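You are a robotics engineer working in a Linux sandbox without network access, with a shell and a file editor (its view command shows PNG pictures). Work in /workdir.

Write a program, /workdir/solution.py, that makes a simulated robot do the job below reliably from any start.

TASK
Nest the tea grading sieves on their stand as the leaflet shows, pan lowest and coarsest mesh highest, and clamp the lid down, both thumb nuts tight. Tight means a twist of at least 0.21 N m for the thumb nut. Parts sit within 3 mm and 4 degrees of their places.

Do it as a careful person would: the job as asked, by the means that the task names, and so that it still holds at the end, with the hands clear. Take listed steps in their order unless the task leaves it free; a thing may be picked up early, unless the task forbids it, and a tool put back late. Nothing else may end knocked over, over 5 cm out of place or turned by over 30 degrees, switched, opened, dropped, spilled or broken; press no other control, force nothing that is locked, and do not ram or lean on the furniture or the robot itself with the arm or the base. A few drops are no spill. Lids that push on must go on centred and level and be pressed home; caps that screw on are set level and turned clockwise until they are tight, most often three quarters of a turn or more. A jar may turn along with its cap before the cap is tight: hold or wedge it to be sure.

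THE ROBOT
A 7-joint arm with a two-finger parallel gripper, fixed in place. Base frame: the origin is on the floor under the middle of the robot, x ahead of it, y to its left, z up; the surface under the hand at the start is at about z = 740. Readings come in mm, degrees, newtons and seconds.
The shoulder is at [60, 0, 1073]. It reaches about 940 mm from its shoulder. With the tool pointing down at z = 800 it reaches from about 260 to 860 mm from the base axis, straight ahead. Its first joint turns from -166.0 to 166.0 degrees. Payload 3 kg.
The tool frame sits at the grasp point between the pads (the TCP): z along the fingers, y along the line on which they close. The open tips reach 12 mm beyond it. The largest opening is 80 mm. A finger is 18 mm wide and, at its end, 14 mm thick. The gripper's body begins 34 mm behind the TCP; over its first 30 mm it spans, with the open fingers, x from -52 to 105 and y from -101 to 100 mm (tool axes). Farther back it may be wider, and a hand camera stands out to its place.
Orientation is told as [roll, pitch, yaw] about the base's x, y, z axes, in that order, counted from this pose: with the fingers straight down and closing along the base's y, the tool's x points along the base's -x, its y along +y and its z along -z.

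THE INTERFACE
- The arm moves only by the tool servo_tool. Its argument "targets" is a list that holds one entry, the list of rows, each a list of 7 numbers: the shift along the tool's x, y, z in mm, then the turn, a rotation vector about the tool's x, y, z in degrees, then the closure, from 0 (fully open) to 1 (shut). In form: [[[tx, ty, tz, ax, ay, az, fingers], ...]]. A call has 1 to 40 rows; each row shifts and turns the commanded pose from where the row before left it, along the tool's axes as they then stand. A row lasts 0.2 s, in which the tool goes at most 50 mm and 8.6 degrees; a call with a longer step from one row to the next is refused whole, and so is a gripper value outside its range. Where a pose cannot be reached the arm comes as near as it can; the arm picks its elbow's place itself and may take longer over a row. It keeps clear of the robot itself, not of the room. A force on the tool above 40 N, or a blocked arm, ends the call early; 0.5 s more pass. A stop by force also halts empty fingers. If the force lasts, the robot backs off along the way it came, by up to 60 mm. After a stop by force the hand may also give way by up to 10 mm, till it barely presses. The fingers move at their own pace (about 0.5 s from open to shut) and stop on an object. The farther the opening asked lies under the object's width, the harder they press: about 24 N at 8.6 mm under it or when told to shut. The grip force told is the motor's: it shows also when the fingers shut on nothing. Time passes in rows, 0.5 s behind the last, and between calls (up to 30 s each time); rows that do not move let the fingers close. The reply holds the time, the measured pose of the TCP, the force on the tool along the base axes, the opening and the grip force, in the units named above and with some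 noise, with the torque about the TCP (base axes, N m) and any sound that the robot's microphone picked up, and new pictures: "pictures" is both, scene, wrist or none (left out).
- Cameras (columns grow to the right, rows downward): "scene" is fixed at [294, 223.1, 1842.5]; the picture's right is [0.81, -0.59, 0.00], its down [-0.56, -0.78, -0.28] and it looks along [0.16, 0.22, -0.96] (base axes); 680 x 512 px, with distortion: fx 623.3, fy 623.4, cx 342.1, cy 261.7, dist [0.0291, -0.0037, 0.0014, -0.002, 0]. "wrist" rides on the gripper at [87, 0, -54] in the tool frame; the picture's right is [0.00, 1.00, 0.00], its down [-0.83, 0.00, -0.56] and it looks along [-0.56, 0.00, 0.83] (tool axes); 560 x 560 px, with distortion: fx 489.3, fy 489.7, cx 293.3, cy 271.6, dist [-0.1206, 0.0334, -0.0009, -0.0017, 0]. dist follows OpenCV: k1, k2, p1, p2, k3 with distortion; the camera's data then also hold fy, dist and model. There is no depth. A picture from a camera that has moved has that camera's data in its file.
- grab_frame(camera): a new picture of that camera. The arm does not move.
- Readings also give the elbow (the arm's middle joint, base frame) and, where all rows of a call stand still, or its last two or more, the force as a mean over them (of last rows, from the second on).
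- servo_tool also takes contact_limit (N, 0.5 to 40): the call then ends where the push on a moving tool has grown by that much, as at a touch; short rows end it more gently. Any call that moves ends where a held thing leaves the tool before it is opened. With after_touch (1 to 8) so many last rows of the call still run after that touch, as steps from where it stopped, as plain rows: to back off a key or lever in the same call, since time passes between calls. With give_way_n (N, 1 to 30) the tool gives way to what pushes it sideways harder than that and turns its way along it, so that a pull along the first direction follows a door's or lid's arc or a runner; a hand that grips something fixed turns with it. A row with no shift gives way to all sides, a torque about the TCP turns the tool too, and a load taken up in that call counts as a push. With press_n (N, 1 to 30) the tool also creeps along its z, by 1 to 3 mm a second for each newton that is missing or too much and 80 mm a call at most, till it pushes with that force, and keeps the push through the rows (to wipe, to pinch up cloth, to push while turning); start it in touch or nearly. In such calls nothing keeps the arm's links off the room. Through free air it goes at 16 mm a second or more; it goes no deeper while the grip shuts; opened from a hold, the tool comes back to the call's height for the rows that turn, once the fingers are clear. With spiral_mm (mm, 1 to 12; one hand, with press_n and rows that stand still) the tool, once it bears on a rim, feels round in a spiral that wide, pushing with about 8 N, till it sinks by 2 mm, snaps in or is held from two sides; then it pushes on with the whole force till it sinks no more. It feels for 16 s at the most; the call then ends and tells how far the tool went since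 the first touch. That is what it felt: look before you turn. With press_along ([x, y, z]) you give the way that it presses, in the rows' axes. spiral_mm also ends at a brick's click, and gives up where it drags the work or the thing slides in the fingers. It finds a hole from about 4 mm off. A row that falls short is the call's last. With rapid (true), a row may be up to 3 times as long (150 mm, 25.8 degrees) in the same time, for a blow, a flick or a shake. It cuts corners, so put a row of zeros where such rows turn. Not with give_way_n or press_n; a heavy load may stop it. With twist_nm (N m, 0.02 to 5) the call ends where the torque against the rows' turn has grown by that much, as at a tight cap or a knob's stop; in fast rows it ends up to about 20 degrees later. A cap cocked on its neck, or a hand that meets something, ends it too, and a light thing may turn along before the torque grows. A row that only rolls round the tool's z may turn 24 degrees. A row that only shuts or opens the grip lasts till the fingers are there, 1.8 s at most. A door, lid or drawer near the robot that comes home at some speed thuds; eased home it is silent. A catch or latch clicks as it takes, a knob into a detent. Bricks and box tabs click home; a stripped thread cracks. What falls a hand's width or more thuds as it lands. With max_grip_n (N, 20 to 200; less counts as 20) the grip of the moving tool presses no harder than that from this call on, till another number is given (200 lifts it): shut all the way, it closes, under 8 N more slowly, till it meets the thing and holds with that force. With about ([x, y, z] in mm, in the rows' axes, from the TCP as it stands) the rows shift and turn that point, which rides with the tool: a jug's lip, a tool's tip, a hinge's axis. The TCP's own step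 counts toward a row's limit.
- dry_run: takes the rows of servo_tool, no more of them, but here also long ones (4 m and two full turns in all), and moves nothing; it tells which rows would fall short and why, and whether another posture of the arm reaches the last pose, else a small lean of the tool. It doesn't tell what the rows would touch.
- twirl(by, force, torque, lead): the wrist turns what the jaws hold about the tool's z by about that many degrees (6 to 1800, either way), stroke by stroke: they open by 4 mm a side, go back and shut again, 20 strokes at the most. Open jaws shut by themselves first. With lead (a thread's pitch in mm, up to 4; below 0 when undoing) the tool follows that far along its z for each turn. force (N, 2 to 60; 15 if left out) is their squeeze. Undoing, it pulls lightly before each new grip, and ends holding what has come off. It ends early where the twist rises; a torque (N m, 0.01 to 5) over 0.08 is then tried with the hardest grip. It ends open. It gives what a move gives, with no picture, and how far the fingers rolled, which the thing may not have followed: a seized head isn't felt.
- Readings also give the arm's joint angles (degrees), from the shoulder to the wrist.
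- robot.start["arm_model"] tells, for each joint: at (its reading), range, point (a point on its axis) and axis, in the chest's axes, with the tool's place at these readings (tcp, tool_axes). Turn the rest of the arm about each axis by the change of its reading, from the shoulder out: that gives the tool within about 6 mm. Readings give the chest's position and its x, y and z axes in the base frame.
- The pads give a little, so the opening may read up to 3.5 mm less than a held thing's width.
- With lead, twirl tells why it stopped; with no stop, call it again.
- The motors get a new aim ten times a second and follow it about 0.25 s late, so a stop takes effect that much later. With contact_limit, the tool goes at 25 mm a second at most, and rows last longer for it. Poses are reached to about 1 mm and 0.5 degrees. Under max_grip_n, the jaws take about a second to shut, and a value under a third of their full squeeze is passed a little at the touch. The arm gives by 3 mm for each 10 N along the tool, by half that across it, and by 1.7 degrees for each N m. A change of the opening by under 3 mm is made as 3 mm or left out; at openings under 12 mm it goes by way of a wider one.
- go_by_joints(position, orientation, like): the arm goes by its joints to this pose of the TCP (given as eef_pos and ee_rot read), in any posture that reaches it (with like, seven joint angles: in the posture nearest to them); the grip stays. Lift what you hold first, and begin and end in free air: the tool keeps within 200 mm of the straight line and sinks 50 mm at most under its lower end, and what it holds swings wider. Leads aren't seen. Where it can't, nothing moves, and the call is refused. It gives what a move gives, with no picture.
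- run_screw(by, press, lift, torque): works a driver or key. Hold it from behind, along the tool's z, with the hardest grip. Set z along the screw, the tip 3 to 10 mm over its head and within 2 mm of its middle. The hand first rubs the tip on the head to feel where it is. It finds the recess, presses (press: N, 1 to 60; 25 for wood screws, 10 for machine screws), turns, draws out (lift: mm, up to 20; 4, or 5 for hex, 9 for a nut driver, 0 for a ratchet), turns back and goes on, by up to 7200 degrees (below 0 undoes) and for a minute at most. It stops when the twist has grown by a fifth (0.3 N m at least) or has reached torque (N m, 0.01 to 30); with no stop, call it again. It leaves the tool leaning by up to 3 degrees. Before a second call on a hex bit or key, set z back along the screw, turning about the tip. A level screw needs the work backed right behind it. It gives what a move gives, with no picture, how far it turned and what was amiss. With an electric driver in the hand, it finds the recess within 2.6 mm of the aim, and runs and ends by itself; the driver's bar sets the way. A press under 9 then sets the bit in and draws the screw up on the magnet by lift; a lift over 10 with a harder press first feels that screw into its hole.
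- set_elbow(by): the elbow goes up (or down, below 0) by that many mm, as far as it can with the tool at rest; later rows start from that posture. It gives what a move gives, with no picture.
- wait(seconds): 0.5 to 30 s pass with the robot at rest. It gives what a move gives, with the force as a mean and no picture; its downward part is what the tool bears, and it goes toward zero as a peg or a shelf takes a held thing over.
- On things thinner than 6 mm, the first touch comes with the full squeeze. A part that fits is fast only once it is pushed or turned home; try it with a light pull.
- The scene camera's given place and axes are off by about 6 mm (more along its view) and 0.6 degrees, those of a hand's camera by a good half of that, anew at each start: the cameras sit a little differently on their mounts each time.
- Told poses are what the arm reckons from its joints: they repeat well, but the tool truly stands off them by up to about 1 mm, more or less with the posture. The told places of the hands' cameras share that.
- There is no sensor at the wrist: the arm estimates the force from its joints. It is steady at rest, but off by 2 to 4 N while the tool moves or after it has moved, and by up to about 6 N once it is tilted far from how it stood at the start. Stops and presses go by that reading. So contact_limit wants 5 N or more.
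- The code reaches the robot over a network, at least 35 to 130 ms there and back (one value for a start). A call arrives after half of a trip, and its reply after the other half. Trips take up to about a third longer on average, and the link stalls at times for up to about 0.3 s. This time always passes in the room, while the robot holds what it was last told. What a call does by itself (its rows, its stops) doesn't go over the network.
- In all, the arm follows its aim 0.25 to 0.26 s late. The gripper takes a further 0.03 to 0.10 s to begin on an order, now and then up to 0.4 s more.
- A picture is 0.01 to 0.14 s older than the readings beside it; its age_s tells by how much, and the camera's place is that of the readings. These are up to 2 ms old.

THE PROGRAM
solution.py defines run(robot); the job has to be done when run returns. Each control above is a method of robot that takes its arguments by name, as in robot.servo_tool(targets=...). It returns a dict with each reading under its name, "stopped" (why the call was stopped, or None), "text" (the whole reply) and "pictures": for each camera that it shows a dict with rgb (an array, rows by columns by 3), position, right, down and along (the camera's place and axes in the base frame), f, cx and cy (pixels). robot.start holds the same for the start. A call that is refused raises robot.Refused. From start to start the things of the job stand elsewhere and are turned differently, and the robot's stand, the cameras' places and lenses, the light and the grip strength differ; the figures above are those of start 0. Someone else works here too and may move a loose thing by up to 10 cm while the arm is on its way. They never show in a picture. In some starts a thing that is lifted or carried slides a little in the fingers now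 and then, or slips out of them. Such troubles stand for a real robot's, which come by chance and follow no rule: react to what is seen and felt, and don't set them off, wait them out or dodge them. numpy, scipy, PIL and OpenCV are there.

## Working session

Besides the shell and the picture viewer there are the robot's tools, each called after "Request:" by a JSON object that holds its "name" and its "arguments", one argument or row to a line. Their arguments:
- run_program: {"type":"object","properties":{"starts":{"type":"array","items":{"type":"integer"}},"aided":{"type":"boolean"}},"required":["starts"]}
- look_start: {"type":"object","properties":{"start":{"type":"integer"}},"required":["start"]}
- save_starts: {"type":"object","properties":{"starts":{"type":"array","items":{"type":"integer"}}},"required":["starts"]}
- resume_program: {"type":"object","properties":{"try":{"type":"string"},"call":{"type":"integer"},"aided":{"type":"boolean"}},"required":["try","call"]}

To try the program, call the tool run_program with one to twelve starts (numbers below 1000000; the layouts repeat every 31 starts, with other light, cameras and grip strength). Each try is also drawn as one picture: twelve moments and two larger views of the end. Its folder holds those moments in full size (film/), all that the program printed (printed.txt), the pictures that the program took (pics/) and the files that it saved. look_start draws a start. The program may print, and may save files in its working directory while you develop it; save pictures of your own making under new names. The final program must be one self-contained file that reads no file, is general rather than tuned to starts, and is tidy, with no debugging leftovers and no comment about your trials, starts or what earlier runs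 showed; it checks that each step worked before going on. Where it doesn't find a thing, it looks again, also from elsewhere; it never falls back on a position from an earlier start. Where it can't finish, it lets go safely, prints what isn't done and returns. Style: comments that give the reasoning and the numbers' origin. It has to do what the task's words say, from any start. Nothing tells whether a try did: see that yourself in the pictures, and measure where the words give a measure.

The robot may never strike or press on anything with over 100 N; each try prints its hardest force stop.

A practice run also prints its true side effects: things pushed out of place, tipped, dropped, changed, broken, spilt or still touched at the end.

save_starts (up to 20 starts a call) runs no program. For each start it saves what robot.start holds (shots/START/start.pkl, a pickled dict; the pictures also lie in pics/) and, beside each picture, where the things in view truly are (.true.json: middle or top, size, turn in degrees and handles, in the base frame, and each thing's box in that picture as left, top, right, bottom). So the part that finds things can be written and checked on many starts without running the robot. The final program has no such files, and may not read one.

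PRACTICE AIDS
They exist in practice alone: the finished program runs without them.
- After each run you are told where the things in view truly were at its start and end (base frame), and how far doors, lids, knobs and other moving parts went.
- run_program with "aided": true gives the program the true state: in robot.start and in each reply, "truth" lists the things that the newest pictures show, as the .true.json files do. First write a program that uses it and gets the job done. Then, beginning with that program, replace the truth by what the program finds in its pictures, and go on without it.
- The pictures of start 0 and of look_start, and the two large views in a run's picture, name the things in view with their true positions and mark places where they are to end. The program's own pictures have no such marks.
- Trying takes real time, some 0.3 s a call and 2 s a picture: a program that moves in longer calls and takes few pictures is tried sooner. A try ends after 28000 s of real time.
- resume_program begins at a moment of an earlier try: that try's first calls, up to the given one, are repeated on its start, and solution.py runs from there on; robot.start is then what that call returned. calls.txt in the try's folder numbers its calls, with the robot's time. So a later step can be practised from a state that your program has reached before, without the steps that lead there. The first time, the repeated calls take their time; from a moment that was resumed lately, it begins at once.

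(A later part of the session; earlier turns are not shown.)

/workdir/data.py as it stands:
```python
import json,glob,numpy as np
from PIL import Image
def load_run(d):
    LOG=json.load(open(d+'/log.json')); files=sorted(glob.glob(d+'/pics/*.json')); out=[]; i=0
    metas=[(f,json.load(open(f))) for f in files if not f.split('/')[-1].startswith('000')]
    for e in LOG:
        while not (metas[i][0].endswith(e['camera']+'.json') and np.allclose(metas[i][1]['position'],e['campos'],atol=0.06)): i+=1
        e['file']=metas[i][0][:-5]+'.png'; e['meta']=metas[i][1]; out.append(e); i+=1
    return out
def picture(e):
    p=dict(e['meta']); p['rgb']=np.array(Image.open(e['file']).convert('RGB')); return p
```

```bash
cd /workdir && cat src/d_see.py src/e_fit.py
```

```text
# ----------------------------------------------------------------------------------------------
# Pictures, and the rough search for things in them by colour
# ----------------------------------------------------------------------------------------------
# Points of the table's plane from 200 to 960 mm from the shoulder, which is as far as a leaning hand gets.
WORK_AREA = grid(np.arange(-400, 1030, 15), np.arange(-960, 961, 15), [TABLE])
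WORK_AREA = WORK_AREA[np.abs(np.hypot(WORK_AREA[:, 0] - 60.0, WORK_AREA[:, 1]) - 580.0) < 380.0]


def ramp(value, zero, one):
    return np.clip((value - zero) / (one - zero), 0.0, 1.0)


def chroma(logs):
    """Hue in degrees (0 red, 120 green) and saturation, from logs less the table's; the paper counts as white."""
    red, blue = np.exp(logs[..., 0] + 0.03), np.exp(logs[..., 1] - 0.13)
    u, v = 2 * red - 1 - blue, 3 ** 0.5 * (1 - blue)
    return np.degrees(np.arctan2(v, u)), np.hypot(u, v) / (red + 1 + blue)


class View:
    """One picture with its camera. `pose` has x to the right, y down and z along the view."""

    def __init__(self, picture):
        axes = np.array([picture["right"], picture["down"], picture["along"]], float).T
        self.told = self.pose = Pose(picture["position"], Rotation.from_matrix(axes).as_matrix())
        self.focal = np.array([picture["f"], picture.get("fy", picture["f"])], float)
        self.centre = np.array([picture["cx"], picture["cy"]], float)
        self.dist = picture.get("dist", [0.0] * 5)
        self.rgb = np.asarray(picture["rgb"], np.float32)
        self.open = np.ones(self.rgb.shape[:2], np.uint8)    # 0 where the robot itself is in the way
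        self.smooth = cv2.GaussianBlur(self.rgb, (0, 0), 0.7)
        self.colours = {}

    def project(self, points):
        """Pixel positions; far outside the picture for points that are behind or beside the camera."""
        local = self.pose.local(points)
        x, y = (local[..., i] / np.maximum(local[..., 2], 1.0) for i in (0, 1))
        k1, k2, p1, p2, k3 = self.dist
        rr = x * x + y * y
        near = np.minimum(rr, 1.5)
        radial = 1 + near * (k1 + near * (k2 + near * k3))
        bent = np.stack([x * radial + 2 * p1 * x * y + p2 * (rr + 2 * x * x),
                         y * radial + 2 * p2 * x * y + p1 * (rr + 2 * y * y)], -1)
        return np.where((local[..., 2:] > 1.0) & (rr[..., None] < 4.0), bent * self.focal + self.centre, -1e3)

    def hide(self, spheres):
        """Mark what these spheres (x, y, z, radius) cover."""
        depths = self.pose.local(spheres[:, :3])[:, 2]
        for pixel, depth, radius in zip(self.project(spheres[:, :3]), depths, spheres[:, 3]):
            if pixel[0] > -1e3:
                size = self.focal[0] * radius / max(depth, radius)
                cv2.circle(self.open, tuple(int(v) for v in pixel), int(size), 0, -1)

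    def cover(self, points):
        """Mark what a convex thing with these corners covers."""
        pixels = self.project(points)
        pixels = np.rint(pixels[pixels[:, 0] > -1e3]).astype(np.int32)
        if len(pixels):
            cv2.fillConvexPoly(self.open, cv2.convexHull(pixels), 0)

    def hide_fingers(self, tool, opening):
        for side in (-1, 1):
            ends = grid([-11, 11], side * (opening / 2 + np.array([-1.5, 16.0])), [13.0])
            roots = grid([-12, 12], side * (opening / 2 + np.array([-1.5, 34.0])), [-34.0])
            self.cover(tool.apply(np.vstack([ends, roots])))

    def read(self, image, pixels):
        """The values of an image at these pixels; NaN outside the picture and on the robot."""
        column, row = (np.rint(pixels[..., i]).astype(int) for i in (0, 1))
        height, width = self.open.shape
        seen = (column >= 0) & (column < width) & (row >= 0) & (row < height)
        column, row = column * seen, row * seen
        values = image[row, column].astype(np.float32)
        values[~(seen & (self.open[row, column] > 0))] = np.nan
        return values

    def inside(self, pixels, margin):
        """Which pixels lie this far inside the picture and not on the robot."""
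        within = (pixels > margin).all(-1) & (pixels < np.array(self.open.shape[::-1]) - 1 - margin).all(-1)
        return within & ~np.isnan(self.read(self.open, pixels))

    def sample(self, colour, points):
        return self.read(self.colours[colour], self.project(points))

    def logs(self, blur):
        """Log red/green, log blue/green and log green: a colour cast or a shadow only adds to these."""
        red, green, blue = cv2.split(np.log(cv2.GaussianBlur(self.rgb, (0, 0), blur) + 2.0))
        return np.dstack([red - green, blue - green, green])

    def classify(self, table):
        """How well each pixel matches each material, from its logs less the table's.

        The materials lie at (0, 0, 0) table, (0.2, -1.0, -0.6) brass, (0.27, -0.07, -0.8) the bar,
        (-0.18, 0.34, -0.9) the stand, (0, 0.04, -0.65) mesh and (-0.03, 0.13, 0.1) paper. The table's own
        spread is 0.01 in colour, and shadows darken it by up to 0.4.
        """
        logs = self.logs(1.0) - np.float32(table)
        red, blue, light = cv2.split(logs)
        hue, saturation = chroma(logs)
        brass = ramp(blue, -0.25, -0.5)
        brown = ramp(red, 0.07, 0.15) * ramp(hue, 30.0, 25.0)
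        slate = ramp(blue, 0.17, 0.26) * ramp(red, -0.07, -0.13) * ramp(light, -0.2, -0.4)
        self.colours = {
            "table": ramp(np.hypot(red, blue), 0.09, 0.05) * ramp(light, -0.6, -0.35),
            "brass": brass, "brown": brown, "slate": slate,
            "grey": ramp(light, -0.2, -0.45) * (1 - brass) * (1 - slate),
            "paper": ramp(blue, 0.05, 0.09) * ramp(light, -0.45, -0.25),
            "hue": hue, "saturation": saturation, "band": ramp(saturation, 0.08, 0.27),
        }
        for name in ("brass", "brown", "slate"):
            self.colours["not " + name] = 1 - self.colours[name]


def table_colour(view):
    """The logs of the commonest colour in the table's plane."""
    values = view.read(view.logs(1.5), view.project(WORK_AREA))
    values = values[~np.isnan(values[:, 0])]
    if len(values) < 40:
        raise Trouble("the table is not in view")
    values = values[::1 + len(values) // 1500]
    alike = np.linalg.norm((values[:, None] - values) * [1, 1, 0.1], axis=2) < 0.04
    # The wood is the yellowest of the large surfaces; the floor, the walls and the paper are bluer.
    counts = alike.sum(1)
    common = np.flatnonzero(counts > 0.4 * counts.max())
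    rough = values[common, 1].min()
    common = common[values[common, 1] < rough + 0.06]
    return np.median(values[alike[common[counts[common].argmax()]]], axis=0)


def frame(length, width, z, step=12.0):
    """Points along a rectangle's edges; its length lies along y."""
    x, y = (np.linspace(-size / 2, size / 2, 2 + int(size / step)) for size in (width, length))
    return np.vstack([grid(x, y[[0, -1]], [z]), grid(x[[0, -1]], y, [z])])


def opposite(points):
    """Pairs of points on opposite sides of the middle; a pair matches only as well as its worse point."""
    return np.stack([points, points * [-1, -1, 1]], axis=1)


# For each kind: the spacing of the search, the turns to try, and groups of points of the part, each with the
# material that it should show and the share of it that must. The first group also picks the places to try.
PATTERNS = {
    "stand": (6.0, range(0, 180, 4), [
        ("slate", 0.7, np.vstack([frame(PLATE_LENGTH - 12, PLATE_WIDTH - 12, PLATE_HEIGHT),
                                  frame(PLATE_LENGTH - 50, PLATE_WIDTH - 30, PLATE_HEIGHT, 30.0)])),
        ("not slate", 0.75, frame(PLATE_LENGTH + 20, PLATE_WIDTH + 20, PLATE_HEIGHT / 2)),
        ("table", 0.1, opposite(frame(PLATE_LENGTH + 70, PLATE_WIDTH + 70, 0, 30.0)))]),
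    "bar": (3.0, range(0, 180, 3), [
        ("brown", 0.65, frame(BAR_LENGTH - 8, BAR_WIDTH - 12, 20.0)),
        ("not brown", 0.7, frame(BAR_LENGTH + 16, BAR_WIDTH + 18, 15.0)),
        ("table", 0.1, opposite(frame(BAR_LENGTH + 40, BAR_WIDTH + 50, 0, 30.0)))]),
    "lid": (4.0, [0], [
        ("brass", 0.65, np.vstack([circle(47, LID_PLATE, 24), circle(37, LID_PLATE, 18)])),
        ("not brass", 0.7, circle(13, LID_HEIGHT, 10)),
        ("not brass", 0.7, circle(62, LID_PLATE / 2, 24))]),
    "pan": (4.0, [0], [
        ("brass", 0.8, np.vstack([circle(47, 20, 24), circle(33, 20, 12)])),
        ("brass", 0.8, circle(13, LID_HEIGHT, 10)),
        ("not brass", 0.6, circle(64, RING_HEIGHT / 2, 24))]),
    "sieve": (4.0, [0], [
        ("grey", 0.6, np.vstack([circle(46, 20, 24), circle(33, 20, 16), circle(15, 20, 8)])),
        ("not brass", 0.8, circle(36, 20, 12)),
        ("table", 0.15, opposite(circle(68, RING_HEIGHT / 2, 30)))]),
    "nut": (2.0, [0], [
        ("brass", 0.6, circle(11, NUT_HEIGHT - 2, 12)),
        ("not brass", 0.8, circle(26, NUT_HEIGHT / 2, 16)),
        ("table", 0.15, opposite(circle(30, NUT_HEIGHT / 2, 16)))]),
}


def match(view, groups, places, yaws):
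    """The score of a pattern at each place with its best turn (0 where it does not fit), and that turn."""
    scores = np.zeros((len(yaws), len(places)))
    for row, yaw in zip(scores, yaws):
        alive = np.arange(len(places))
        for colour, least, points in groups:
            pattern = points.reshape(len(points), -1, 3) @ turn(UP, yaw).T
            values = view.sample(colour, places[alive, None, None] + pattern).min(2)
            seen = (~np.isnan(values)).sum(1)
            share = np.nansum(values, axis=1) / np.maximum(seen, 1)
            fits = (share >= least) & (seen >= (0.6 if points.ndim == 2 else 0.3) * len(points))
            row[alive] = np.where(fits, row[alive] + share / len(groups), 0.0)
            alive = alive[fits]
    return scores.max(0), np.asarray(yaws)[scores.argmax(0)]


def detect(view, kind, within=np.inf):
    """The likely poses of things of a kind that stand within this distance of the camera, the best first."""
    spacing, yaws, groups = PATTERNS[kind]
    area = WORK_AREA[view.inside(view.project(WORK_AREA), 0.0) & (np.hypot(*(WORK_AREA - view.pose.p).T[:2]) < within)]
    if not len(area):
        return []
    places = grid(*(np.arange(area[:, i].min(), area[:, i].max(), spacing) for i in (0, 1)), [TABLE])
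    colour, _, points = groups[0]
    probes = [[0, 0, points[0, 2]]] if len(yaws) > 1 else points[:12:4]
    hits = sum(view.sample(colour, places + probe) > 0.4 for probe in probes)
    places = places[hits > 0]
    scores, turns = match(view, groups, places, yaws)
    found = []
    while len(scores) and scores.max() > 0:
        best = scores.argmax()
        distance = np.linalg.norm(places - places[best], axis=1)
        # The score has a flat top, so its middle is taken.
        top = (distance < 20.0) & (scores > scores[best] - 0.015)
        found.append(upright(places[top].mean(0), turns[best]))
        scores[distance < {"nut": 28.0, "bar": 150.0}.get(kind, 90.0)] = 0.0
    return found


def detect_leaflet(view, stand):
    """The leaflet stands behind the stand: paper inside its border, the table before and beside it."""
    half = LEAFLET_WIDTH / 2
    groups = [("paper", 0.5, np.vstack([board([5], np.linspace(5 - half, half - 5, 20)),
                                        board(np.linspace(5, 150, 8), [5 - half, half - 5])])),
              ("paper", 0.4, board(np.linspace(20, 160, 5), np.linspace(20 - half, half - 20, 9))),
              ("table", 0.3, np.vstack([grid([-12], np.linspace(-half, half, 16), [0]),
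                                        board(np.linspace(0, 150, 8), [-12 - half, half + 12])]))]
    places = stand.apply(grid(np.arange(80, 260, 6), np.arange(-240, 241, 6), [0]))
    scores, turns = match(view, groups, places, stand.yaw + np.arange(-40, 41, 3))
    best = scores.argmax()
    return upright(places[best], turns[best]) if scores[best] > 0 else None


def arm_spheres(kin, angles):
    """Spheres that cover the robot at these joint angles."""
    tool, points, _ = kin.forward(np.asarray(angles, float))
    chain = [kin.shoulder - UP * 330.0, kin.shoulder, points[3], points[5], tool.apply([0, 0, -210]),
             tool.apply([0, 0, -90])]
    links = np.vstack([np.linspace(a, b, 8) for a, b in zip(chain, chain[1:])])
    hand = tool.apply([[0, -65, -75], [0, 65, -75], [0, -35, -15], [0, 35, -15], [75, 0, -70]])
    return np.vstack([balls(links, 105.0), balls(hand, 55.0)])


# ----------------------------------------------------------------------------------------------
# Exact poses: the edges that a thing should show are fitted to those in the picture
# ----------------------------------------------------------------------------------------------
class Edge:
    """Points on an edge, with its direction and the way out across it.

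    With a material, the edge is taken only where that lies inside and not outside. One without is
    used in the last rounds of a fit alone, when it can no longer be mistaken for its neighbour.
    """

    def __init__(self, points, along, out, material):
        self.points, self.material = np.asarray(points, float), material
        self.along, self.out = (np.broadcast_to(v, self.points.shape) for v in (along, out))


def arc(eye, radius, z, side, material=None, out=(1, 0), centre=(0, 0, 0)):
    """The part of a level circle that `eye` sees; `out` is given as (radial, upward).

    side: "near" or "far" as an outer wall there faces the eye or not, "all", or "inside" for what shows
    of a ring's inner wall through its opening.
    """
    radial = circle(1.0, 0.0, int(np.clip(4 * radius, 30, 150)))
    points = radial * radius + UP * z
    sight = eye - centre - points
    facing = (radial * sight).sum(1) / np.linalg.norm(sight, axis=1)
    if side == "inside":
        crossing = points + sight * (RING_HEIGHT - z) / np.maximum(sight[:, 2:], 1.0)
        keep = (facing < -0.15) & (np.hypot(crossing[:, 0], crossing[:, 1]) < RING_INSIDE)
    else:
        keep = {"near": facing > 0.12, "far": facing < -0.03, "all": facing < 2.0}[side]
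    radial = radial[keep]
    return Edge(points[keep] + centre, np.cross(UP, radial), out[0] * radial + out[1] * UP, material)


def flanks(eye, radius, low, high, material=None, centre=(0, 0, 0)):
    """The two upright outlines of a cylinder; there are none from nearly overhead."""
    sight = eye - centre
    spread = np.degrees(np.arccos(min(1.0, radius / max(np.hypot(sight[0], sight[1]), 1e-6))))
    heights = np.linspace(low, high, 2 + int((high - low) / 4) if spread > 20.0 else 0)
    radial = np.repeat([heading(bearing(sight) + s * spread) for s in (-1, 1)], len(heights), axis=0)
    return Edge(radial * radius + np.outer(np.tile(heights, 2), UP) + centre, UP, radial, material)


def box_outline(eye, half_x, half_y, low, high, material):
    """The outline of a box: its upper edges where a side faces away, its lower edges where one faces the eye."""
    edges = []
    for out, reach, span in (((1, 0, 0), half_x, half_y), ((-1, 0, 0), half_x, half_y),
                             ((0, 1, 0), half_y, half_x), ((0, -1, 0), half_y, half_x)):
        out = np.array(out, float)
        along = np.cross(UP, out)
        middle = out * reach + UP * (low if eye @ out > reach else high)
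        edges.append(Edge(middle + np.outer(np.linspace(3 - span, span - 3, 20 + int(span / 5)), along), along, out, material))
    return edges


def stand_edges(eye):
    # The plate's edges are rounded, so its outline lies between 5.5 and 13 mm.
    edges = box_outline(eye, PLATE_WIDTH / 2, PLATE_LENGTH / 2, 5.5, 13.0, "slate")
    edges.append(arc(eye, SEAT_RADIUS, SEAT_TOP, "all"))
    for centre in grid([0], [-POST_OFFSET, POST_OFFSET], [0]):
        edges += [flanks(eye, POST_RADIUS, 90.0, POST_SHOULDER - 4, centre=centre),
                  arc(eye, POST_RADIUS, POST_SHOULDER, "near", centre=centre),
                  flanks(eye, STUD_RADIUS, POST_SHOULDER + 12, STUD_TOP - 4, centre=centre),
                  arc(eye, STUD_TIP, STUD_TOP, "near", centre=centre)]
    return edges


def rim_edges(eye, material):
    return [arc(eye, RING_RADIUS, RING_HEIGHT, "far", material), arc(eye, RING_RADIUS, RING_HEIGHT, "near"),
            arc(eye, RING_INSIDE, RING_HEIGHT - RIM_BEVEL, "far")]


def sieve_edges(eye):
    return rim_edges(eye, None) + [
        arc(eye, radius, z, side, "band", (0, out))
        for radius, side, heights in ((RING_RADIUS, "near", OUTER_BAND), (RING_INSIDE, "inside", INNER_BAND))
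        for z, out in zip(heights, (-1, 1))]


def pan_edges(eye):
    return rim_edges(eye, "brass") + [arc(eye, RING_RADIUS, SKIRT, "near", "brass")]


def lid_edges(eye):
    return [arc(eye, RING_RADIUS - 0.3, LID_PLATE, "far", "brass"), arc(eye, RING_RADIUS - 0.3, SKIRT, "near", "brass"),
            arc(eye, KNOB_RADIUS, LID_HEIGHT, "far", "not brass"), arc(eye, KNOB_RADIUS, LID_HEIGHT, "near"),
            arc(eye, KNOB_RADIUS, LID_PLATE + 0.8, "near", "not brass")]


def bar_edges(eye):
    return (box_outline(eye, BAR_WIDTH / 2, BAR_LENGTH / 2, 0.5, BAR_HEIGHT, "brown")
            + [arc(eye, BAR_HOLE, BAR_HEIGHT, "all", centre=centre)
               for centre in grid([0], [-POST_OFFSET, POST_OFFSET], [0])])


def nut_edges(eye):
    knurl = NUT_RADIUS - 0.7    # halfway between the ribs' crests and their roots
    return [arc(eye, knurl, NUT_HEIGHT, "far", "brass"), arc(eye, knurl, NUT_BOSS, "near", "brass"),
            flanks(eye, NUT_RADIUS, NUT_BOSS + 1, NUT_HEIGHT - 1, "brass"), arc(eye, NUT_HOLE, NUT_HEIGHT, "all")]


EDGES = {"stand": stand_edges, "sieve": sieve_edges, "pan": pan_edges, "lid": lid_edges, "bar": bar_edges,
         "nut": nut_edges}


def find_edges(view, pose, edges, reach):
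    """Looks across each edge point for the edge in the picture, up to `reach` pixels away.

    Returns the points that are in view, their pixels and unit normals there, how far along the normal the
    edge was found (NaN for none), and whether their edge has a material.
    """
    materials = np.concatenate([np.full(len(edge.points), edge.material or "") for edge in edges])
    points, along, out = (np.vstack([getattr(edge, name) for edge in edges]) for name in ("points", "along", "out"))
    pixels = view.project(pose.apply(points))
    seen = view.inside(pixels, 4.0)
    materials, points, along, out, pixels = (a[seen] for a in (materials, points, along, out, pixels))
    if not seen.any():
        return points, pixels, pixels, np.zeros(0), materials != ""
    tangent = view.project(pose.apply(points + 0.3 * along)) - pixels
    normal = tangent[:, ::-1] * [1, -1] / np.maximum(np.linalg.norm(tangent, axis=1), 1e-9)[:, None]
    normal *= np.where(((view.project(pose.apply(points + 0.3 * out)) - pixels) * normal).sum(1) < 0, -1, 1)[:, None]
    # Samples lie half a pixel apart; the contrast is taken over 2 pixels, the material over 5.
    offsets = np.arange(-np.ceil(2 * reach) - 6, np.ceil(2 * reach) + 7) / 2
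    line = (pixels[:, None] + offsets[:, None] * normal[:, None]).astype(np.float32)

    def profile(image, rows=slice(None)):
        return cv2.remap(image, line[rows], None, cv2.INTER_LINEAR, borderMode=cv2.BORDER_REPLICATE)

    colour = profile(view.smooth)
    contrast = np.linalg.norm(colour[:, 7:-3] - colour[:, 3:-7], axis=2)
    peaks = (contrast[:, 1:-1] >= contrast[:, :-2]) & (contrast[:, 1:-1] > contrast[:, 2:]) & (contrast[:, 1:-1] > 5.0)
    score = peaks * np.sqrt(contrast[:, 1:-1]) * np.exp(-0.5 * (offsets[6:-6] / reach) ** 2)
    for material in set(materials) - {""}:
        share = profile(view.colours[material], materials == material)
        score[materials == material] *= ramp(share[:, 1:-11] - share[:, 11:-1], 0.2, 0.7)
    row, best = np.arange(len(score)), score.argmax(1)
    before, at, after = (contrast[row, best + i] for i in range(3))
    found = offsets[6:-6][best] + 0.25 * (after - before) / np.maximum(2 * at - before - after, 1e-6)
    return points, pixels, normal, np.where(score[row, best] > 0, found, np.nan), materials != ""


def fit(kind, arrange, spread, reaches, start=None):
    """Finds the numbers that make the edges of a thing lie on the seen ones.

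    arrange(numbers) gives a list of (view, pose of the thing). `spread` is how far from 0 each number is
    expected to be, and `reaches` how many mm each round looks for the edges. Returns the numbers and a score:
    the share of the edge points that then lie on a seen edge.
    """
    spread = np.asarray(spread, float)
    numbers = np.zeros(len(spread)) if start is None else np.array(start, float)
    for reach in reaches:
        matches, scales = [], []
        for view, pose in arrange(numbers):
            eye = pose.local(view.pose.p)
            edges = EDGES[kind](eye)
            scale = view.focal[0] / np.median(np.linalg.norm(np.vstack([e.points for e in edges]) - eye, axis=1))
            edges = [edge for edge in edges if edge.material or reach <= 1.0 or reach * scale <= 3.0]
            matches.append(find_edges(view, pose, edges, max(2.0, reach * scale)))
            scales.append(np.full(len(matches[-1][0]), scale))
        pixels, normal, found, sure = (np.concatenate([match[i] for match in matches]) for i in (1, 2, 3, 4))
        scales, good = np.concatenate(scales), ~np.isnan(found)
        if good.sum() < 12:
            return numbers, 0.0
        slopes = np.empty((len(found), len(numbers)))
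        for i, step in enumerate(0.02 * np.eye(len(numbers))):
            moved = [view.project(pose.apply(match[0])) for (view, pose), match in zip(arrange(numbers + step), matches)]
            slopes[:, i] = ((np.vstack(moved) - pixels) * normal).sum(1) / 0.02
        J, wanted, change = slopes[good], found[good], np.zeros(len(numbers))
        for width in np.geomspace(reach, reach / 8, 5):
            # Outliers fade as the width shrinks. Neighbours share their errors, so each counts as 1.5 pixels off.
            misfit = (wanted - J @ change) / np.maximum(width * scales[good], 0.6)
            weights = 1.0 / (1.5 * (1.0 + misfit ** 2)) ** 2
            change = np.linalg.solve((J.T * weights) @ J + np.diag(spread ** -2),
                                     (J.T * weights) @ wanted - numbers / spread ** 2)
        numbers = numbers + change
    close = np.abs(np.nan_to_num(found - slopes @ change, nan=99.0)) < 1.0 + 0.25 * scales
    # An edge without a material can match by chance, so it counts less. The 10 keeps a few points at the picture's edge from scoring well.
    weights = np.where(sure, 1.0, 0.4)
    return numbers, weights[close].sum() / (weights.sum() + 10.0)
```

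```bash
cd /workdir && cat src/f_eyes.py src/g_job.py
```

```text
# ----------------------------------------------------------------------------------------------
# Keeping track of things
# ----------------------------------------------------------------------------------------------
BAND_HUES = {"red": 5.0, "orange": 23.0, "yellow": 44.0, "green": 120.0, "blue": -141.0}
KINDS = ("bar", "lid", "pan", "sieve", "nut")
REACHES = (9.0, 5.0, 2.0, 1.0, 0.8, 0.6)
SEEN = 0.42     # the least score of a fit: a part in plain view scores 0.6 to 0.9, a mistake under 0.3

# How far a pose may be off, as shifts along and turns about its own axes.
STANDING = (8.0, 8.0, 0.2, 0.05, 0.05, 4.0)
LOOSE = (12.0, 12.0, 12.0, 10.0, 10.0, 6.0)
HELD = (4.0, 1.5, 6.0, 1.5, 4.0, 2.0)       # in the tool's axes: the pads fix y, but a part can slide and swing


def measure(view, kind, pose, spread, shifts=((0, 0, 0),), held=Pose([0, 0, 0])):
    """The score and the pose of the best of the fits that begin at these shifts from a pose.

    For a part in the hand, `pose` is the tool's and `held` the part's pose in it.
    """
    best = (-1.0, pose)
    # A pose that is nearly right is best fitted from close by, where no other edge can draw it away.
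    for shift, reaches in [((0, 0, 0), REACHES[2:])] + [(shift, REACHES) for shift in shifts]:
        start = pose @ Pose(shift)
        numbers, score = fit(kind, lambda six: [(view, start.nudged(six) @ held)], spread, reaches)
        if score > best[0] + 0.01:
            best = (score, start.nudged(numbers) @ held)
    return best


def name_of(view, kind, pose):
    """A sieve is named by the hue of the strongest colours on its bands."""
    if kind != "sieve":
        return kind
    eye = pose.local(view.pose.p)
    points = pose.apply(np.vstack([arc(eye, RING_RADIUS, z, "near").points for z in (15, 19, 23)]
                                  + [arc(eye, RING_INSIDE, np.mean(INNER_BAND), "inside").points]))
    hues, saturations = view.sample("hue", points), np.nan_to_num(view.sample("saturation", points))
    hues = hues[saturations > max(0.15, np.percentile(saturations, 60))]
    votes = {colour: (np.abs(wrap(hues - hue)) < (9.0 if 0 < hue < 60 else 30.0)).sum()
             for colour, hue in BAND_HUES.items()}
    colour = max(votes, key=votes.get)
    return f"{colour} sieve" if votes[colour] > max(10, 0.6 * len(hues)) else kind


class Eyes:
    def __init__(self, robot, arm, room):
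        self.robot, self.arm, self.room = robot, arm, room
        self.mount = np.zeros(6)    # how the hand's camera really sits, against its given pose
        self.table = None           # the table's colour in the hand's camera
        self.scene = None           # the scene camera's latest picture
        self.scene_shift = np.zeros(3)

    def look(self):
        view = View(self.robot.grab_frame(camera="wrist")["pictures"]["wrist"])
        view.pose = view.told.nudged(self.mount)
        view.hide_fingers(self.arm.pose, self.arm.width)
        view.classify(table_colour(view) if self.table is None else self.table)
        return view

    def look_down(self):
        self.scene = view = View(self.robot.grab_frame(camera="scene")["pictures"]["scene"])
        view.pose = view.told.shifted(self.scene_shift)
        view.hide(arm_spheres(self.arm.kin, self.arm.reply["joint angles"]))
        view.classify(table_colour(view))

    def cover_posts(self, view):
        for side in (-1, 1):
            post = np.vstack([circle(POST_RADIUS + 1, z, 8) for z in (PLATE_HEIGHT, POST_SHOULDER)]
                             + [circle(STUD_RADIUS + 1, STUD_TOP, 8)])
            view.cover(self.room.stand.apply(post + [0, side * POST_OFFSET, 0]))

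    def cover_stack(self, view):
        for part in self.room.parts:
            if part.placed:
                view.cover(part.pose.apply(part.outline()))

    # ---- the stand ---------------------------------------------------------------------------
    def spot_stand(self, view):
        """Its rough pose, or None. It looks the same from both sides, so x is taken away from the robot."""
        for pose in detect(view, "stand"):
            away = self.arm.kin.azimuth(pose.p)
            return upright(pose.p, away + wrap(pose.yaw - away, 180.0))
        return None

    def calibrate(self, views):
        """Views from all round give the stand's pose and the mount of the hand's camera together."""
        self.table = np.median([table_colour(view) for view in views], axis=0)
        for view in views:
            view.classify(self.table)
        spotted = [pose for pose in map(self.spot_stand, views) if pose and gap(pose.p, self.room.stand.p) < 120.0]
        if not spotted:
            raise Trouble("the stand is not in the hand's pictures")
        rough = upright(np.median([pose.p for pose in spotted], axis=0), np.median([pose.yaw for pose in spotted]))

        def arrange(numbers):
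            for view in views:
                view.pose = view.told.nudged(numbers[:6])
            return [(view, rough @ upright([*numbers[6:8], 0], numbers[8])) for view in views]

        numbers, score = fit("stand", arrange, (4, 4, 4, 0.5, 0.5, 0.5, 20, 20, 5), (14, 8, 4, 2.5, 2, 1.5, 1.5))
        if score < 0.5:
            raise Trouble("the stand could not be measured")
        self.mount, self.room.stand = numbers[:6], arrange(numbers)[0][1]
        # The scene camera is off by a centimetre or two at the table; the stand shows by how much.
        seen = self.spot_stand(self.scene)
        if seen and gap(seen.p, self.room.stand.p) < 50.0:
            self.scene_shift = self.scene_shift + self.room.stand.p - seen.p
            self.scene.pose = self.scene.told.shifted(self.scene_shift)
        leaflets = (detect_leaflet(view, self.room.stand) for view in [self.scene] + views)
        self.room.leaflet = next((pose for pose in leaflets if pose), None)

    def follow_stand(self, view):
        """Measures the stand again and takes the stack along if it has been moved. Returns whether it is seen."""
        self.cover_stack(view)
        score, pose = measure(view, "stand", self.room.stand, STANDING)
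        if score < SEEN:
            score, pose = measure(view, "stand", self.spot_stand(view) or self.room.stand, STANDING)
        change = upright(at_height(pose.p, TABLE), pose.yaw) @ self.room.stand.inverse()
        if score >= SEEN and (gap(pose.p, self.room.stand.p) > 1.5 or pose.angle_to(self.room.stand) > 0.8):
            self.room.stand = change @ self.room.stand
            for part in self.room.parts:
                if part.placed:
                    part.pose = change @ part.pose
        return score >= SEEN

    # ---- loose things ------------------------------------------------------------------------
    def take_stock(self):
        """Enters what the scene camera shows and is not yet known; the hand's camera confirms it later."""
        self.cover_stack(self.scene)
        for kind in KINDS:
            for pose in detect(self.scene, kind):
                new = Part(kind, pose)
                if not any(new.overlaps(part) for part in self.room.parts):
                    self.room.parts.append(new)

    def observe(self, view):
        """Enters the parts in a picture from high up, in place of what was believed of them. Returns them."""
        self.cover_posts(view)
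        self.cover_stack(view)
        seen = []
        for kind in KINDS:
            for rough in detect(view, kind, 420.0):
                levels = (TABLE, TABLE + REST_HEIGHT) if kind == "bar" else (TABLE,)
                score, pose = max((measure(view, kind, rough.at(z), STANDING) for z in levels), key=lambda m: m[0])
                part = Part(kind, pose)
                if score < 0.55:
                    # It may have been dropped onto the edge of something.
                    other, pose = measure(view, kind, rough, LOOSE, grid([-8, 8], [-8, 8], [10]))
                    if other > max(score + 0.15, 0.55) and TABLE - 3.0 < pose.p[2] < TABLE + 45.0:
                        score, part.pose = other, pose
                if score >= SEEN and part.shown(view) > 0.7 and not any(part.overlaps(p) for p in seen):
                    part.name = name_of(view, kind, part.pose)
                    seen.append(part)
        placed = {part.name for part in self.room.parts if part.placed and part.kind != "nut"}
        seen = [part for part in seen if part.name not in placed | {"sieve"}]
        self.room.parts = seen + [old for old in self.room.parts if old.placed or not any(
            old.overlaps(new) or old.name == new.name != "nut" for new in seen)]
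        return seen

    def locate(self, part, view, spread=STANDING, shifts=((0, 0, 0),)):
        """Measures a part near its believed pose. Returns whether it is there."""
        score, pose = measure(view, part.kind, part.pose, spread, shifts)
        there = score >= SEEN and name_of(view, part.kind, pose) == part.name
        if there:
            part.pose = pose
        return there

    def in_hand(self, part, held):
        """The pose of a part in the hand; it may have slid down since it was `held`."""
        tool = self.arm.pose
        score, pose = measure(self.look(), part.kind, tool, HELD, grid([0], [0], [0, 4, 8, 12]), held)
        if score < 0.3:
            raise Trouble(f"the {part.name} sits askew in the hand")
        return tool.inverse() @ pose

    def bare_spot(self, part, now):
        """The nearest place for a part where the table is bare and the hand has room on all sides."""
        room = self.room
        x, y, _ = SIZES[part.kind]
        area = grid(np.linspace(-x - 45, x + 45, 9), np.linspace(-y - 40, y + 40, 19), [0])
        cloud = room.cloud(part)[:, :3]
        spots = [(gap(p, now.p) + 0.5 * abs(twist) + 3.0 * max(0.0, 290.0 - gap(p, room.stand.p)), p, twist)
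                 for p in WORK_AREA[::3] for twist in (range(-90, 90, 30) if part.kind == "bar" else [0])
                 if 380.0 < gap(p, room.kin.shoulder) < 680.0 and gap(p, room.stand.p) > 220.0]
        for _, p, twist in sorted(spots, key=lambda spot: spot[0]):
            pose = upright(p, now.yaw + twist)
            if (np.nan_to_num(self.scene.sample("table", pose.apply(area))).mean() > 0.985
                    and part.distance(pose.local(cloud) * [1, 1, 0]).min() > 35.0):
                return pose
        raise Trouble(f"there is no bare spot for the {part.name}")

# ----------------------------------------------------------------------------------------------
# The job
# ----------------------------------------------------------------------------------------------
# What the opening reads with each kind in the jaws; the pads give by up to 3.5 mm.
HELD_WIDTH = {"pan": (1.0, 7.0), "sieve": (1.0, 7.0), "lid": (37.0, 45.0), "bar": (24.0, 31.0), "nut": (27.0, 34.0)}
MIDDLE_ROLL = -45.0     # the middle of the last joint's range


class Job:
    def __init__(self, robot):
        self.robot = robot
        self.arm = Arm(robot)
        self.room = Room(self.arm.kin)
        self.eyes = Eyes(robot, self.arm, self.room)

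    # ---- getting about -----------------------------------------------------------------------
    def rise(self):
        if self.arm.aim.p[2] < HIGH - 3.0:
            self.arm.move(*self.room.column(self.arm.aim)[1:])

    def travel(self, goal):
        self.rise()
        self.arm.jump(goal)

    def rolled(self, point, roll):
        """The upright tool at this point with the last joint at this angle."""
        return tool_down(point, self.arm.kin.azimuth(np.asarray(point, float)) - roll)

    def look_at(self, point, roll, height=HIGH):
        """Bring a point into the middle of the hand's picture; the camera looks past the tool's axis."""
        pose = self.rolled(point, roll)
        self.travel(self.room.above(pose.shifted(pose.R[:, 0] * 0.25 * (height - point[2])), height))
        return self.eyes.look()

    # ---- finding things ----------------------------------------------------------------------
    def overview(self):
        """A picture of the scene camera, with the arm turned to where it hides the least of the work."""
        kin, view = self.arm.kin, View(self.robot.start["pictures"]["scene"])
        along = view.pose.R[:, 2]
        middle = view.pose.p + along * (TABLE - view.pose.p[2]) / along[2]
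        middle = middle if self.room.stand is None else self.room.stand.p
        work = REACHABLE[np.linalg.norm(REACHABLE - middle, axis=1) < 520.0]

        def hidden(pose):
            view.open[:] = 1
            view.hide(arm_spheres(kin, kin.inverse(pose)))
            away = abs(kin.azimuth(pose.p) - kin.azimuth(self.arm.pose.p))
            return np.isnan(view.read(view.open, view.project(work))).mean() + 1e-4 * away

        sides = np.clip(kin.azimuth(middle) + np.array([-100, -80, -60, 60, 80, 100]), -135, 135)
        self.travel(min((self.rolled(at_height(kin.shoulder + 380.0 * heading(side), HIGH + 60.0), 0.0)
                         for side in sides), key=hidden))
        return self.eyes.look("scene")

    def survey(self):
        scene = self.overview()
        self.eyes.find_stand(scene)
        views = []
        centre = at_height(self.room.stand.p, HIGH + 20.0)
        for roll, back in ((90, 110), (90, 0), (0, 0), (-90, 0), (-180, 0), (0, 130)):
            pose = self.rolled(centre, roll)
            self.travel(pose.shifted(pose.R[:, 0] * back))
            views.append(self.eyes.look())
        self.eyes.calibrate(views)
        self.eyes.take_stock(scene)

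    def find(self, name):
        for _ in range(3):
            part = self.eyes.guess(name)
            if part is not None:
                self.look_at(part.pose.p, 90.0)
                if self.eyes.locate(part):
                    return part
            self.eyes.take_stock(self.overview())
        raise Trouble(f"the {name} was not found")

    # ---- handling ----------------------------------------------------------------------------
    def grips(self, part, offsets=(42, 36, 48, 30)):
        if part.kind == "bar":
            return self.room.bar_grips(part, offsets)
        if part.kind == "lid":
            return self.room.round_grips(part, LID_HEIGHT - 2.0, 62.0, MIDDLE_ROLL)
        if part.kind == "nut":
            return self.room.round_grips(part, NUT_HEIGHT - 1.0, 52.0, MIDDLE_ROLL)
        return self.room.ring_grips(part)

    def pick(self, part, **choices):
        """Take a part that has just been found. Returns its pose in the hand."""
        arm, room = self.arm, self.room
        grip = room.best(self.grips(part, **choices), room.cloud(part))
        if grip is None:
            raise Trouble(f"there is no room to grip the {part.name}")
        planned = part.pose
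        way = room.column(grip.pose)
        self.travel(way[-1])
        arm.jaws(grip.opening)
        # It may be moved while the hand is on its way, so it is looked at again from 140 and from 40 mm.
        for leg in (way[:2:-1], way[2:0:-1]):
            change = part.pose @ planned.inverse()
            arm.move(*[change @ pose for pose in leg])
            self.eyes.look()
            if not self.eyes.locate(part) or gap(part.pose.p, planned.p) > 7.0:
                raise Trouble(f"the {part.name} has moved")
        goal = part.pose @ planned.inverse() @ grip.pose
        arm.move(goal.shifted(UP * 30.0))
        arm.settle(goal.shifted(UP * 24.0))
        if arm.feel(-UP * 24.0) and arm.pose.p[2] > goal.p[2] + 3.0:
            raise Trouble(f"the fingers met something beside the {part.name}")
        arm.jaws(0.0)
        least, most = HELD_WIDTH[part.kind]
        if not least < arm.width < most:
            arm.jaws(grip.opening)
            raise Trouble(f"the {part.name} is not in the jaws")
        held = grip.held.shifted([0.0, 0.0, arm.pose.p[2] - goal.p[2]])
        self.load = (part, grip.opening)
        arm.move(room.above(goal, goal.p[2] + 44.0), speed=60.0)
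        return self.eyes.in_hand(part, held)

    def put(self, part, held, foot, drop, roll=None):
        """Bring a held part `drop` over its place and let it down by touch. Returns how high it still stands."""
        arm, room = self.arm, self.room
        roll = arm.kin.roll(arm.aim) if roll is None else roll
        hover = room.best(room.placings(part, held, foot.shifted(UP * drop), roll, self.load[1]), room.cloud(part))
        if hover is None:
            raise Trouble(f"there is no room to put the {part.name} down")
        arm.move(*room.carry(arm.aim, hover.pose, part, held, arm.width)[1:])
        place = upright(foot.p, (hover.pose @ held).yaw)
        held = self.eyes.in_hand(part, held)
        goal = place @ held.inverse()
        arm.settle(goal.shifted(UP * drop))
        arm.feel(-UP * (drop + 4.0))
        part.pose = arm.pose @ held
        return arm.pose.p[2] - goal.p[2]

    def ease_in(self, part):
        """A part that stands on a rim or a stud feels its way in. Returns how far it sank."""
        before = self.arm.pose
        self.arm.send([self.arm.aim] * 5, press_n=8, spiral_mm=4, press_along=(-self.arm.aim.R[2]).tolist())
        part.pose = self.arm.pose @ before.inverse() @ part.pose
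        return before.p[2] - self.arm.pose.p[2]

    def release(self):
        self.arm.jaws(self.load[1])
        self.load = None

    def set_aside(self, part, held):
        """Put a held part on a bare spot of the table, well away from the stand."""
        foot = self.eyes.bare_spot(part, self.arm.aim @ held)
        self.put(part, held, foot, 12.0)
        self.release()

    # ---- the steps ---------------------------------------------------------------------------
    def clear_bar(self):
        """The bar lies so near the stand that the hand could not get at it beside the finished stack."""
        bar = self.find("bar")
        if gap(bar.pose.p, self.room.stand.p) < 250.0:
            self.set_aside(bar, self.pick(bar, offsets=(0, 15, -15, 30, -30, 50, -50, 70, -70)))

    def stack(self, level):
        part = self.find(STACK[level])
        if self.put(part, self.pick(part), self.room.seat(level), SKIRT + 6.0) > 3.0:
            self.ease_in(part)
        self.release()
        self.arm.move(self.arm.aim.shifted(UP * 130.0))
        self.eyes.look()
        if not self.eyes.seated(part, self.room.seat(level)):
            raise Trouble(f"the {part.name} is not seated")
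        part.placed = True

    def fit_bar(self):
        bar = self.find("bar")
        seat = self.room.stand.shifted(UP * POST_SHOULDER)
        if self.put(bar, self.pick(bar), seat, STUD_TOP - POST_SHOULDER + 6.0) > 3.0:
            self.ease_in(bar)
        self.release()
        self.arm.move(self.arm.aim.shifted(UP * 130.0))
        self.eyes.look()
        if not self.eyes.seated(bar, seat):
            raise Trouble("the bar is not seated")
        bar.placed = True

    def fit_nut(self, side):
        nut = self.find("nut")
        held = self.pick(nut)
        if held.tilt > 6.0:
            self.set_aside(nut, held)
            nut = self.find("nut")
            held = self.pick(nut)
        if self.put(nut, held, self.room.stud(side).shifted(-UP * 14.0), 22.0, MIDDLE_ROLL) > 6.0:
            self.ease_in(nut)
        self.release()
        self.arm.move(self.arm.aim.shifted(UP * 70.0))
        self.eyes.look()
        nut.placed = True

    def persist(self, step, *arguments):
        for _ in range(5):
            try:
                return step(*arguments)
            except Trouble as trouble:
                print(f"{trouble}; trying again")
                self.eyes.look()
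                if self.load:
                    self.release()
                self.rise()
                self.eyes.look()
        raise Trouble("giving up")

    def do(self):
        self.load = None
        self.survey()
        self.persist(self.clear_bar)
        for level in range(len(STACK)):
            self.persist(self.stack, level)
        self.persist(self.fit_bar)
        for side in (-1, 1):
            self.persist(self.fit_nut, side)
        self.rise()
```

```bash
cd /workdir && cat build.py TODO.txt && cat dev_stub.py && cat off.py t_eyes.py && ls runs | tail -20
```

```text
import sys,glob
src=''.join(open(f).read() for f in sorted(glob.glob('src/*.py')))
for f in sys.argv[1:]: src+='\n\n'+open(f).read()
compile(src,'solution.py','exec'); open('solution.py','w').write(src); print(len(src.splitlines()),'lines')
- layout 17: nut behind right post, no grip with conservative wrist model
- check colour<->mesh order in all layouts
import json,sys,traceback
np.set_printoptions(precision=1,suppress=True,linewidth=200)
KIND={'brass pan':'pan','sieve lid':'lid','thumb nut':'nut','clamp bar':'bar'}
LOG=[]
class Eyes:
    def __init__(s,robot,arm,room): s.robot,s.arm,s.room=robot,arm,room; s.known={}; s.note(robot.start['truth'])
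    def note(s,truth):
        for t in truth:
            if t['name']!='thumb nut':
                o=s.known.get(t['name'])
                if o and gap(o['centre'],t['centre'])>4 and not (getattr(JOB,'load',None)): print('      MOVED',t['name'],o['centre'],t['centre'],'tcp',s.arm.pose.p)
                s.known[t['name']]=t
    def look(s,camera='wrist'):
        g=s.robot.grab_frame(camera=camera); s.truth=g['truth']; s.note(s.truth); r=dict(s.arm.reply); r['pictures']=g['pictures']
        fr=[f.name for f in traceback.extract_stack()][:-1]; tag='/'.join(fr[fr.index('do')+1:])
        LOG.append(dict(tag=tag,camera=camera,time=r['time'],p=s.arm.pose.p.tolist(),R=s.arm.pose.R.tolist(),truth=s.truth,q=r['joint angles'],width=r['width'],part=CUR[0],campos=list(r['pictures'][camera]['position'])))
        json.dump(LOG,open('log.json','w'))
        v=View(r['pictures'][camera])
        if camera=='scene': v.hide(arm_spheres(s.arm.kin,r['joint angles'])); v.classify(table_colour(v,REACHABLE))
        return v
    def find_stand(s,scene):
        p=detect(scene,'stand',(-200,-950),(1000,950))[0][1]; s.room.stand=upright(p.p,bearing(p.p)+wrap(p.yaw-bearing(p.p),180))
    def calibrate(s,views):
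        t=s.known['sieve stand']; foot=at_height(t['centre'],TABLE); s.shift=foot-s.room.stand.p
        s.room.stand=upright(foot,bearing(foot)+wrap(t['yaw']+90-bearing(foot),180))
    def pose(s,t): return upright([*t['centre'][:2],t['foot_top_z'][0]],t['yaw']+90 if t['name']=='clamp bar' else 0)
    def take_stock(s,scene):
        scene.pose=scene.pose.shifted(s.shift); s.scene=scene; s.room.leaflet=detect_leaflet(scene,s.room.stand)[1]
        truth=s.robot.grab_frame(camera='scene')['truth'] if not hasattr(s,'st') else s.truth; s.st=1
        truth=[t for t in truth if t['name']=='thumb nut']+[t for t in s.known.values()]
        keep=[p for p in s.room.parts if p.placed or p.kind=='rest']; new=[]
        for t in truth:
            n=t['name']
            if n in KIND or n.endswith('sieve'):
                p=Part(KIND.get(n,'sieve'),s.pose(t)); p.name=KIND.get(n,n)
                if not any(k.name==p.name and np.linalg.norm(k.pose.p-p.pose.p)<30 for k in keep): new.append(p)
                if p.kind=='bar' and not s.room.parts: new.append(Part('rest',p.pose.at(TABLE)))
        s.room.parts=keep+new
    def guess(s,name):
        l=[p for p in s.room.parts if p.name==name and not p.placed]; CUR[0]=name
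        return l[0] if l else None
    def near(s,part,p):
        l=[t for t in s.truth if KIND.get(t['name'],t['name'])==part.name]
        return min(l,key=lambda t:np.linalg.norm(np.array(t['centre'])-p)) if l else None
    def locate(s,part):
        t=s.near(part,part.pose.p)
        if t is None: print('   not in view',part.name); return False
        new=s.pose(t)
        if part.kind=='bar': new=upright(new.p,part.pose.yaw+wrap(new.yaw-part.pose.yaw,180))
        if gap(new.p,part.pose.p)>3 or t['tilt']: print('   locate',part.name,new.p-part.pose.p,'tilt',t['tilt'],'tcp-part',s.arm.pose.p-part.pose.p)
        part.pose=new; return True
    def in_hand(s,part,held):
        s.look(); t=s.near(part,s.arm.pose.p)
        if t is None: print('   in hand: not in truth',part.name); return held
        mid=s.arm.pose.local(t['centre'])-held.apply([0,0,SIZES[part.kind][2]/2])
        print('   in hand',part.name,'off',mid,'tilt',t['tilt'],'tool tilt',round(s.arm.pose.tilt,1),'yaw',round(wrap(t['yaw']-s.arm.pose.yaw),1),'w',s.arm.width,'q',s.arm.reply['joint angles'],'t',s.arm.reply['time'])
        if np.linalg.norm(mid)>25: raise Trouble('lost')
        return held.shifted(mid) if np.linalg.norm(mid)>1.8 else held
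    def seated(s,part,foot):
        t=s.near(part,foot.p)
        if t is None: print('   seated: not in truth'); return False
        d=s.pose(t).p-foot.p; print('   seated',part.name,d,'tilt',t['tilt']); part.pose=s.pose(t)
        return np.linalg.norm(d)<3 and t['tilt']<2
    def bare_spot(s,part,now):
        room=s.room; x,y,_=SIZES[part.kind]; best=None
        area=grid(np.linspace(-x-45,x+45,9),np.linspace(-y-40,y+40,19),[0])
        for p in REACHABLE[::3]:
            if not 380<gap(p,room.kin.shoulder)<680 or gap(p,room.stand.p)<220 or room.stand.local(p)[0]>40: continue
            for turnby in range(-90,90,30):
                pose=upright(p,now.yaw+turnby); cost=gap(p,now.p)+0.5*abs(turnby)+3*max(0,290-gap(p,room.stand.p))
                if best and cost>=best[0]: continue
                if np.nan_to_num(s.scene.sample('table',pose.apply(area))).mean()>0.985: best=(cost,pose)
        print('   spot',room.stand.local(best[1].p),best[0]); return best[1]
CUR=['']; JOB=None
def traced(cls,name):
    f=getattr(cls,name)
    def g(self,*a,**k):
        r=f(self,*a,**k); print('  ',name,[x for x in a if isinstance(x,(int,float,str))],'->',r if isinstance(r,(int,float,str,bool,type(None))) else '', 't',JOB.arm.reply['time']); return r
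    setattr(cls,name,g)
for n in ('put','ease_in','stack','fit_nut','fit_bar','clear_bar'): traced(Job,n)
_send=Arm.send
def send(self,poses,**o):
    st=_send(self,poses,**o)
    if st and 'as much as was asked' not in st or 'press_n' in o: print('   STOP',self.reply['text'].replace('\n',' | '))
    return st
Arm.send=send
def run(robot):
    global JOB
    JOB=Job(robot); JOB.do()
import sys,time,pickle,json,glob
from data import *
exec(''.join(open(f).read() for f in sorted(glob.glob('src/[a-f]_*.py'))))
np.set_printoptions(precision=2,suppress=True,linewidth=200)
KIND={'brass pan':'pan','sieve lid':'lid','thumb nut':'nut','clamp bar':'bar'}
RUNS=sorted(d[:-9] for d in glob.glob('runs/*/log.json'))
def tool(e): return Pose(e['p'],e['R'])
def view(e,table=None,mount=None):
    v=View(picture(e)); v.hide_fingers(tool(e),e['width'])
    if mount is not None: v.pose=v.told.nudged(mount)
    if table is not None: v.classify(table)
    return v
def tpose(t):
    foot=[*t['centre'][:2],t['foot_top_z'][0]]
    if t['name']=='sieve stand': return upright(foot,bearing(foot)+wrap(t['yaw']+90-bearing(foot),180))
    return upright(foot,t['yaw']+90 if t['name']=='clamp bar' else 0)
def draw(v,pose,model,k=1,reach=3):
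    im=cv2.resize(v.rgb.astype(np.uint8),None,fx=k,fy=k,interpolation=cv2.INTER_CUBIC)
    P,px,n,f,num=find_edges(v,pose,model(pose.local(v.pose.p)),reach)
    for u,x in zip(px,f): cv2.circle(im,tuple(int(round((c+.5)*k-.5)) for c in u),1,(0,255,0) if abs(x)<1.5 else (255,0,0),-1)
    return im[...,::-1]

class Fake:
    pass
def eyes_for(d):
    st=pickle.load(open('shots/0/start.pkl','rb')); arm=Fake(); arm.kin=Kinematics(st); room=Room(arm.kin); robot=Fake(); E=Eyes(robot,arm,room)
    def at(e):
        arm.pose=tool(e); arm.width=e['width']; arm.reply={'joint angles':e['q']}; robot.grab_frame=lambda camera:{'pictures':{camera:picture(e)}}
    return E,at
def tname(t): return KIND.get(t['name'],t['name'])
from off import *
R={}
def rec(k,*v): R.setdefault(k,[]).append(v)
for d in RUNS:
    L=load_run(d); E,at=eyes_for(d); room=E.room; at(L[0]); t0=time.time(); E.look_down(); room.stand=E.spot_stand(E.scene); V=[]
    for e in L[1:7]: at(e); V.append(E.look())
    E.calibrate(V); T=tpose([t for t in L[0]['truth']+L[1]['truth'] if t['name']=='sieve stand'][0]); E.take_stock(); n0=len(room.parts)
    print(d,'stand err',room.stand.p-T.p,round(room.stand.yaw-T.yaw,2),'mount',E.mount,'shift',E.scene_shift,'leaf',[None if l is None else np.r_[room.stand.local(l.p)[:2],l.yaw-room.stand.yaw].round().tolist() for l in [room.leaflet]+[detect_leaflet(v,room.stand) for v in V]])
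    for v in V: E.observe(v)
    print('   ',n0,[p.name for p in room.parts],f'{time.time()-t0:.1f}s')
    for e in L[7:]:
        if e['camera']!='wrist': continue
        at(e); tag=e['tag']; T=[t for t in e['truth'] if tname(t)==e['part']]
        if not T or tag=='persist': continue
        t=min(T,key=lambda t:gap(t['centre'],e['p'])); kind=e['part'].split()[-1]; tp=tpose(t); mid=lambda pose:pose.apply([0,0,SIZES[kind][2]/2])-t['centre']
        if tag.endswith('look_at'):
            seen=E.observe(E.look())
            for p in seen:
                u=min([u for u in e['truth'] if u['name'] not in('bar rest','leaflet','sieve stand')],key=lambda u:gap(u['centre'],p.pose.p)); err=np.linalg.norm(tpose(u).p-p.pose.p)
                if tname(u)!=p.name or err>4: print('    WRONG',e['file'],p.name,u['name'],round(err),p.pose.tilt)
            if not any(p.name==e['part'] for p in seen): print('    MISS',e['file'],e['part'])
        elif tag.endswith('pick'):
            p=Part(kind,tp.shifted([2,-2,0])); p.name=e['part']; v=E.look(); E.cover_posts(v); q,pose=measure(v,kind,p.pose,STANDING); rec(('pick',kind),q,np.linalg.norm(mid(pose)),p.shown(v))
            if not E.locate(p,v): print('    NOT LOCATED',e['file'],e['part'],q,name_of(v,kind,pose))
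        elif tag.endswith('in_hand'):
            R0=tool(e).R@TOOL_DOWN if t['tilt']>3 and kind!='bar' else tp.R; tp=Pose(t['centre']-R0@[0,0,SIZES[kind][2]/2],R0); v=E.look(); held=tool(e).inverse()@tp; res=[]
            for off in ([0,0,0,0,0,0],[1,.5,-7,1,3,1],[-2,0,-12,0,-4,0]):
                q,pose=measure(v,kind,tool(e),HELD,grid([0],[0],[0,4,8,12]),Pose([0,0,0]).nudged(np.array(off,float))@held); res.append(pose); rec(('hand',kind),q,np.linalg.norm(mid(pose)),pose.tilt-t['tilt'],np.linalg.norm(pose.p-res[0].p))
                if q<.4 or np.linalg.norm(mid(pose))>3: print('    HAND',e['file'],e['part'],off,round(q,2),mid(pose),pose.tilt,t['tilt'])
        else:
            v=E.look(); q,pose=measure(v,kind,tp.shifted([.5,.5,.5]),LOOSE,grid([0],[0],[0,6])); rec(('seat',kind),q,gap(mid(pose),[0,0]),mid(pose)[2],pose.tilt-t['tilt'])
            if name_of(v,kind,pose)!=e['part']: print('    NAME',e['file'])
            p=Part(kind,tp); p.name=e['part']; p.placed=True; room.parts=[o for o in room.parts if o.name!=p.name or o.placed]+[p]
for k in sorted(R):
    a=np.array(R[k]); print(k,len(a),*[np.percentile(a[:,i],[0,50,100]) for i in range(a.shape[1])])
002_start1
004_start1
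005_start9
006_start9
007_start1
008_start9
009_start9
010_start9
011_start40
012_start40
013_start41
013_start42
013_start43
013_start44
013_start45
013_start46
```

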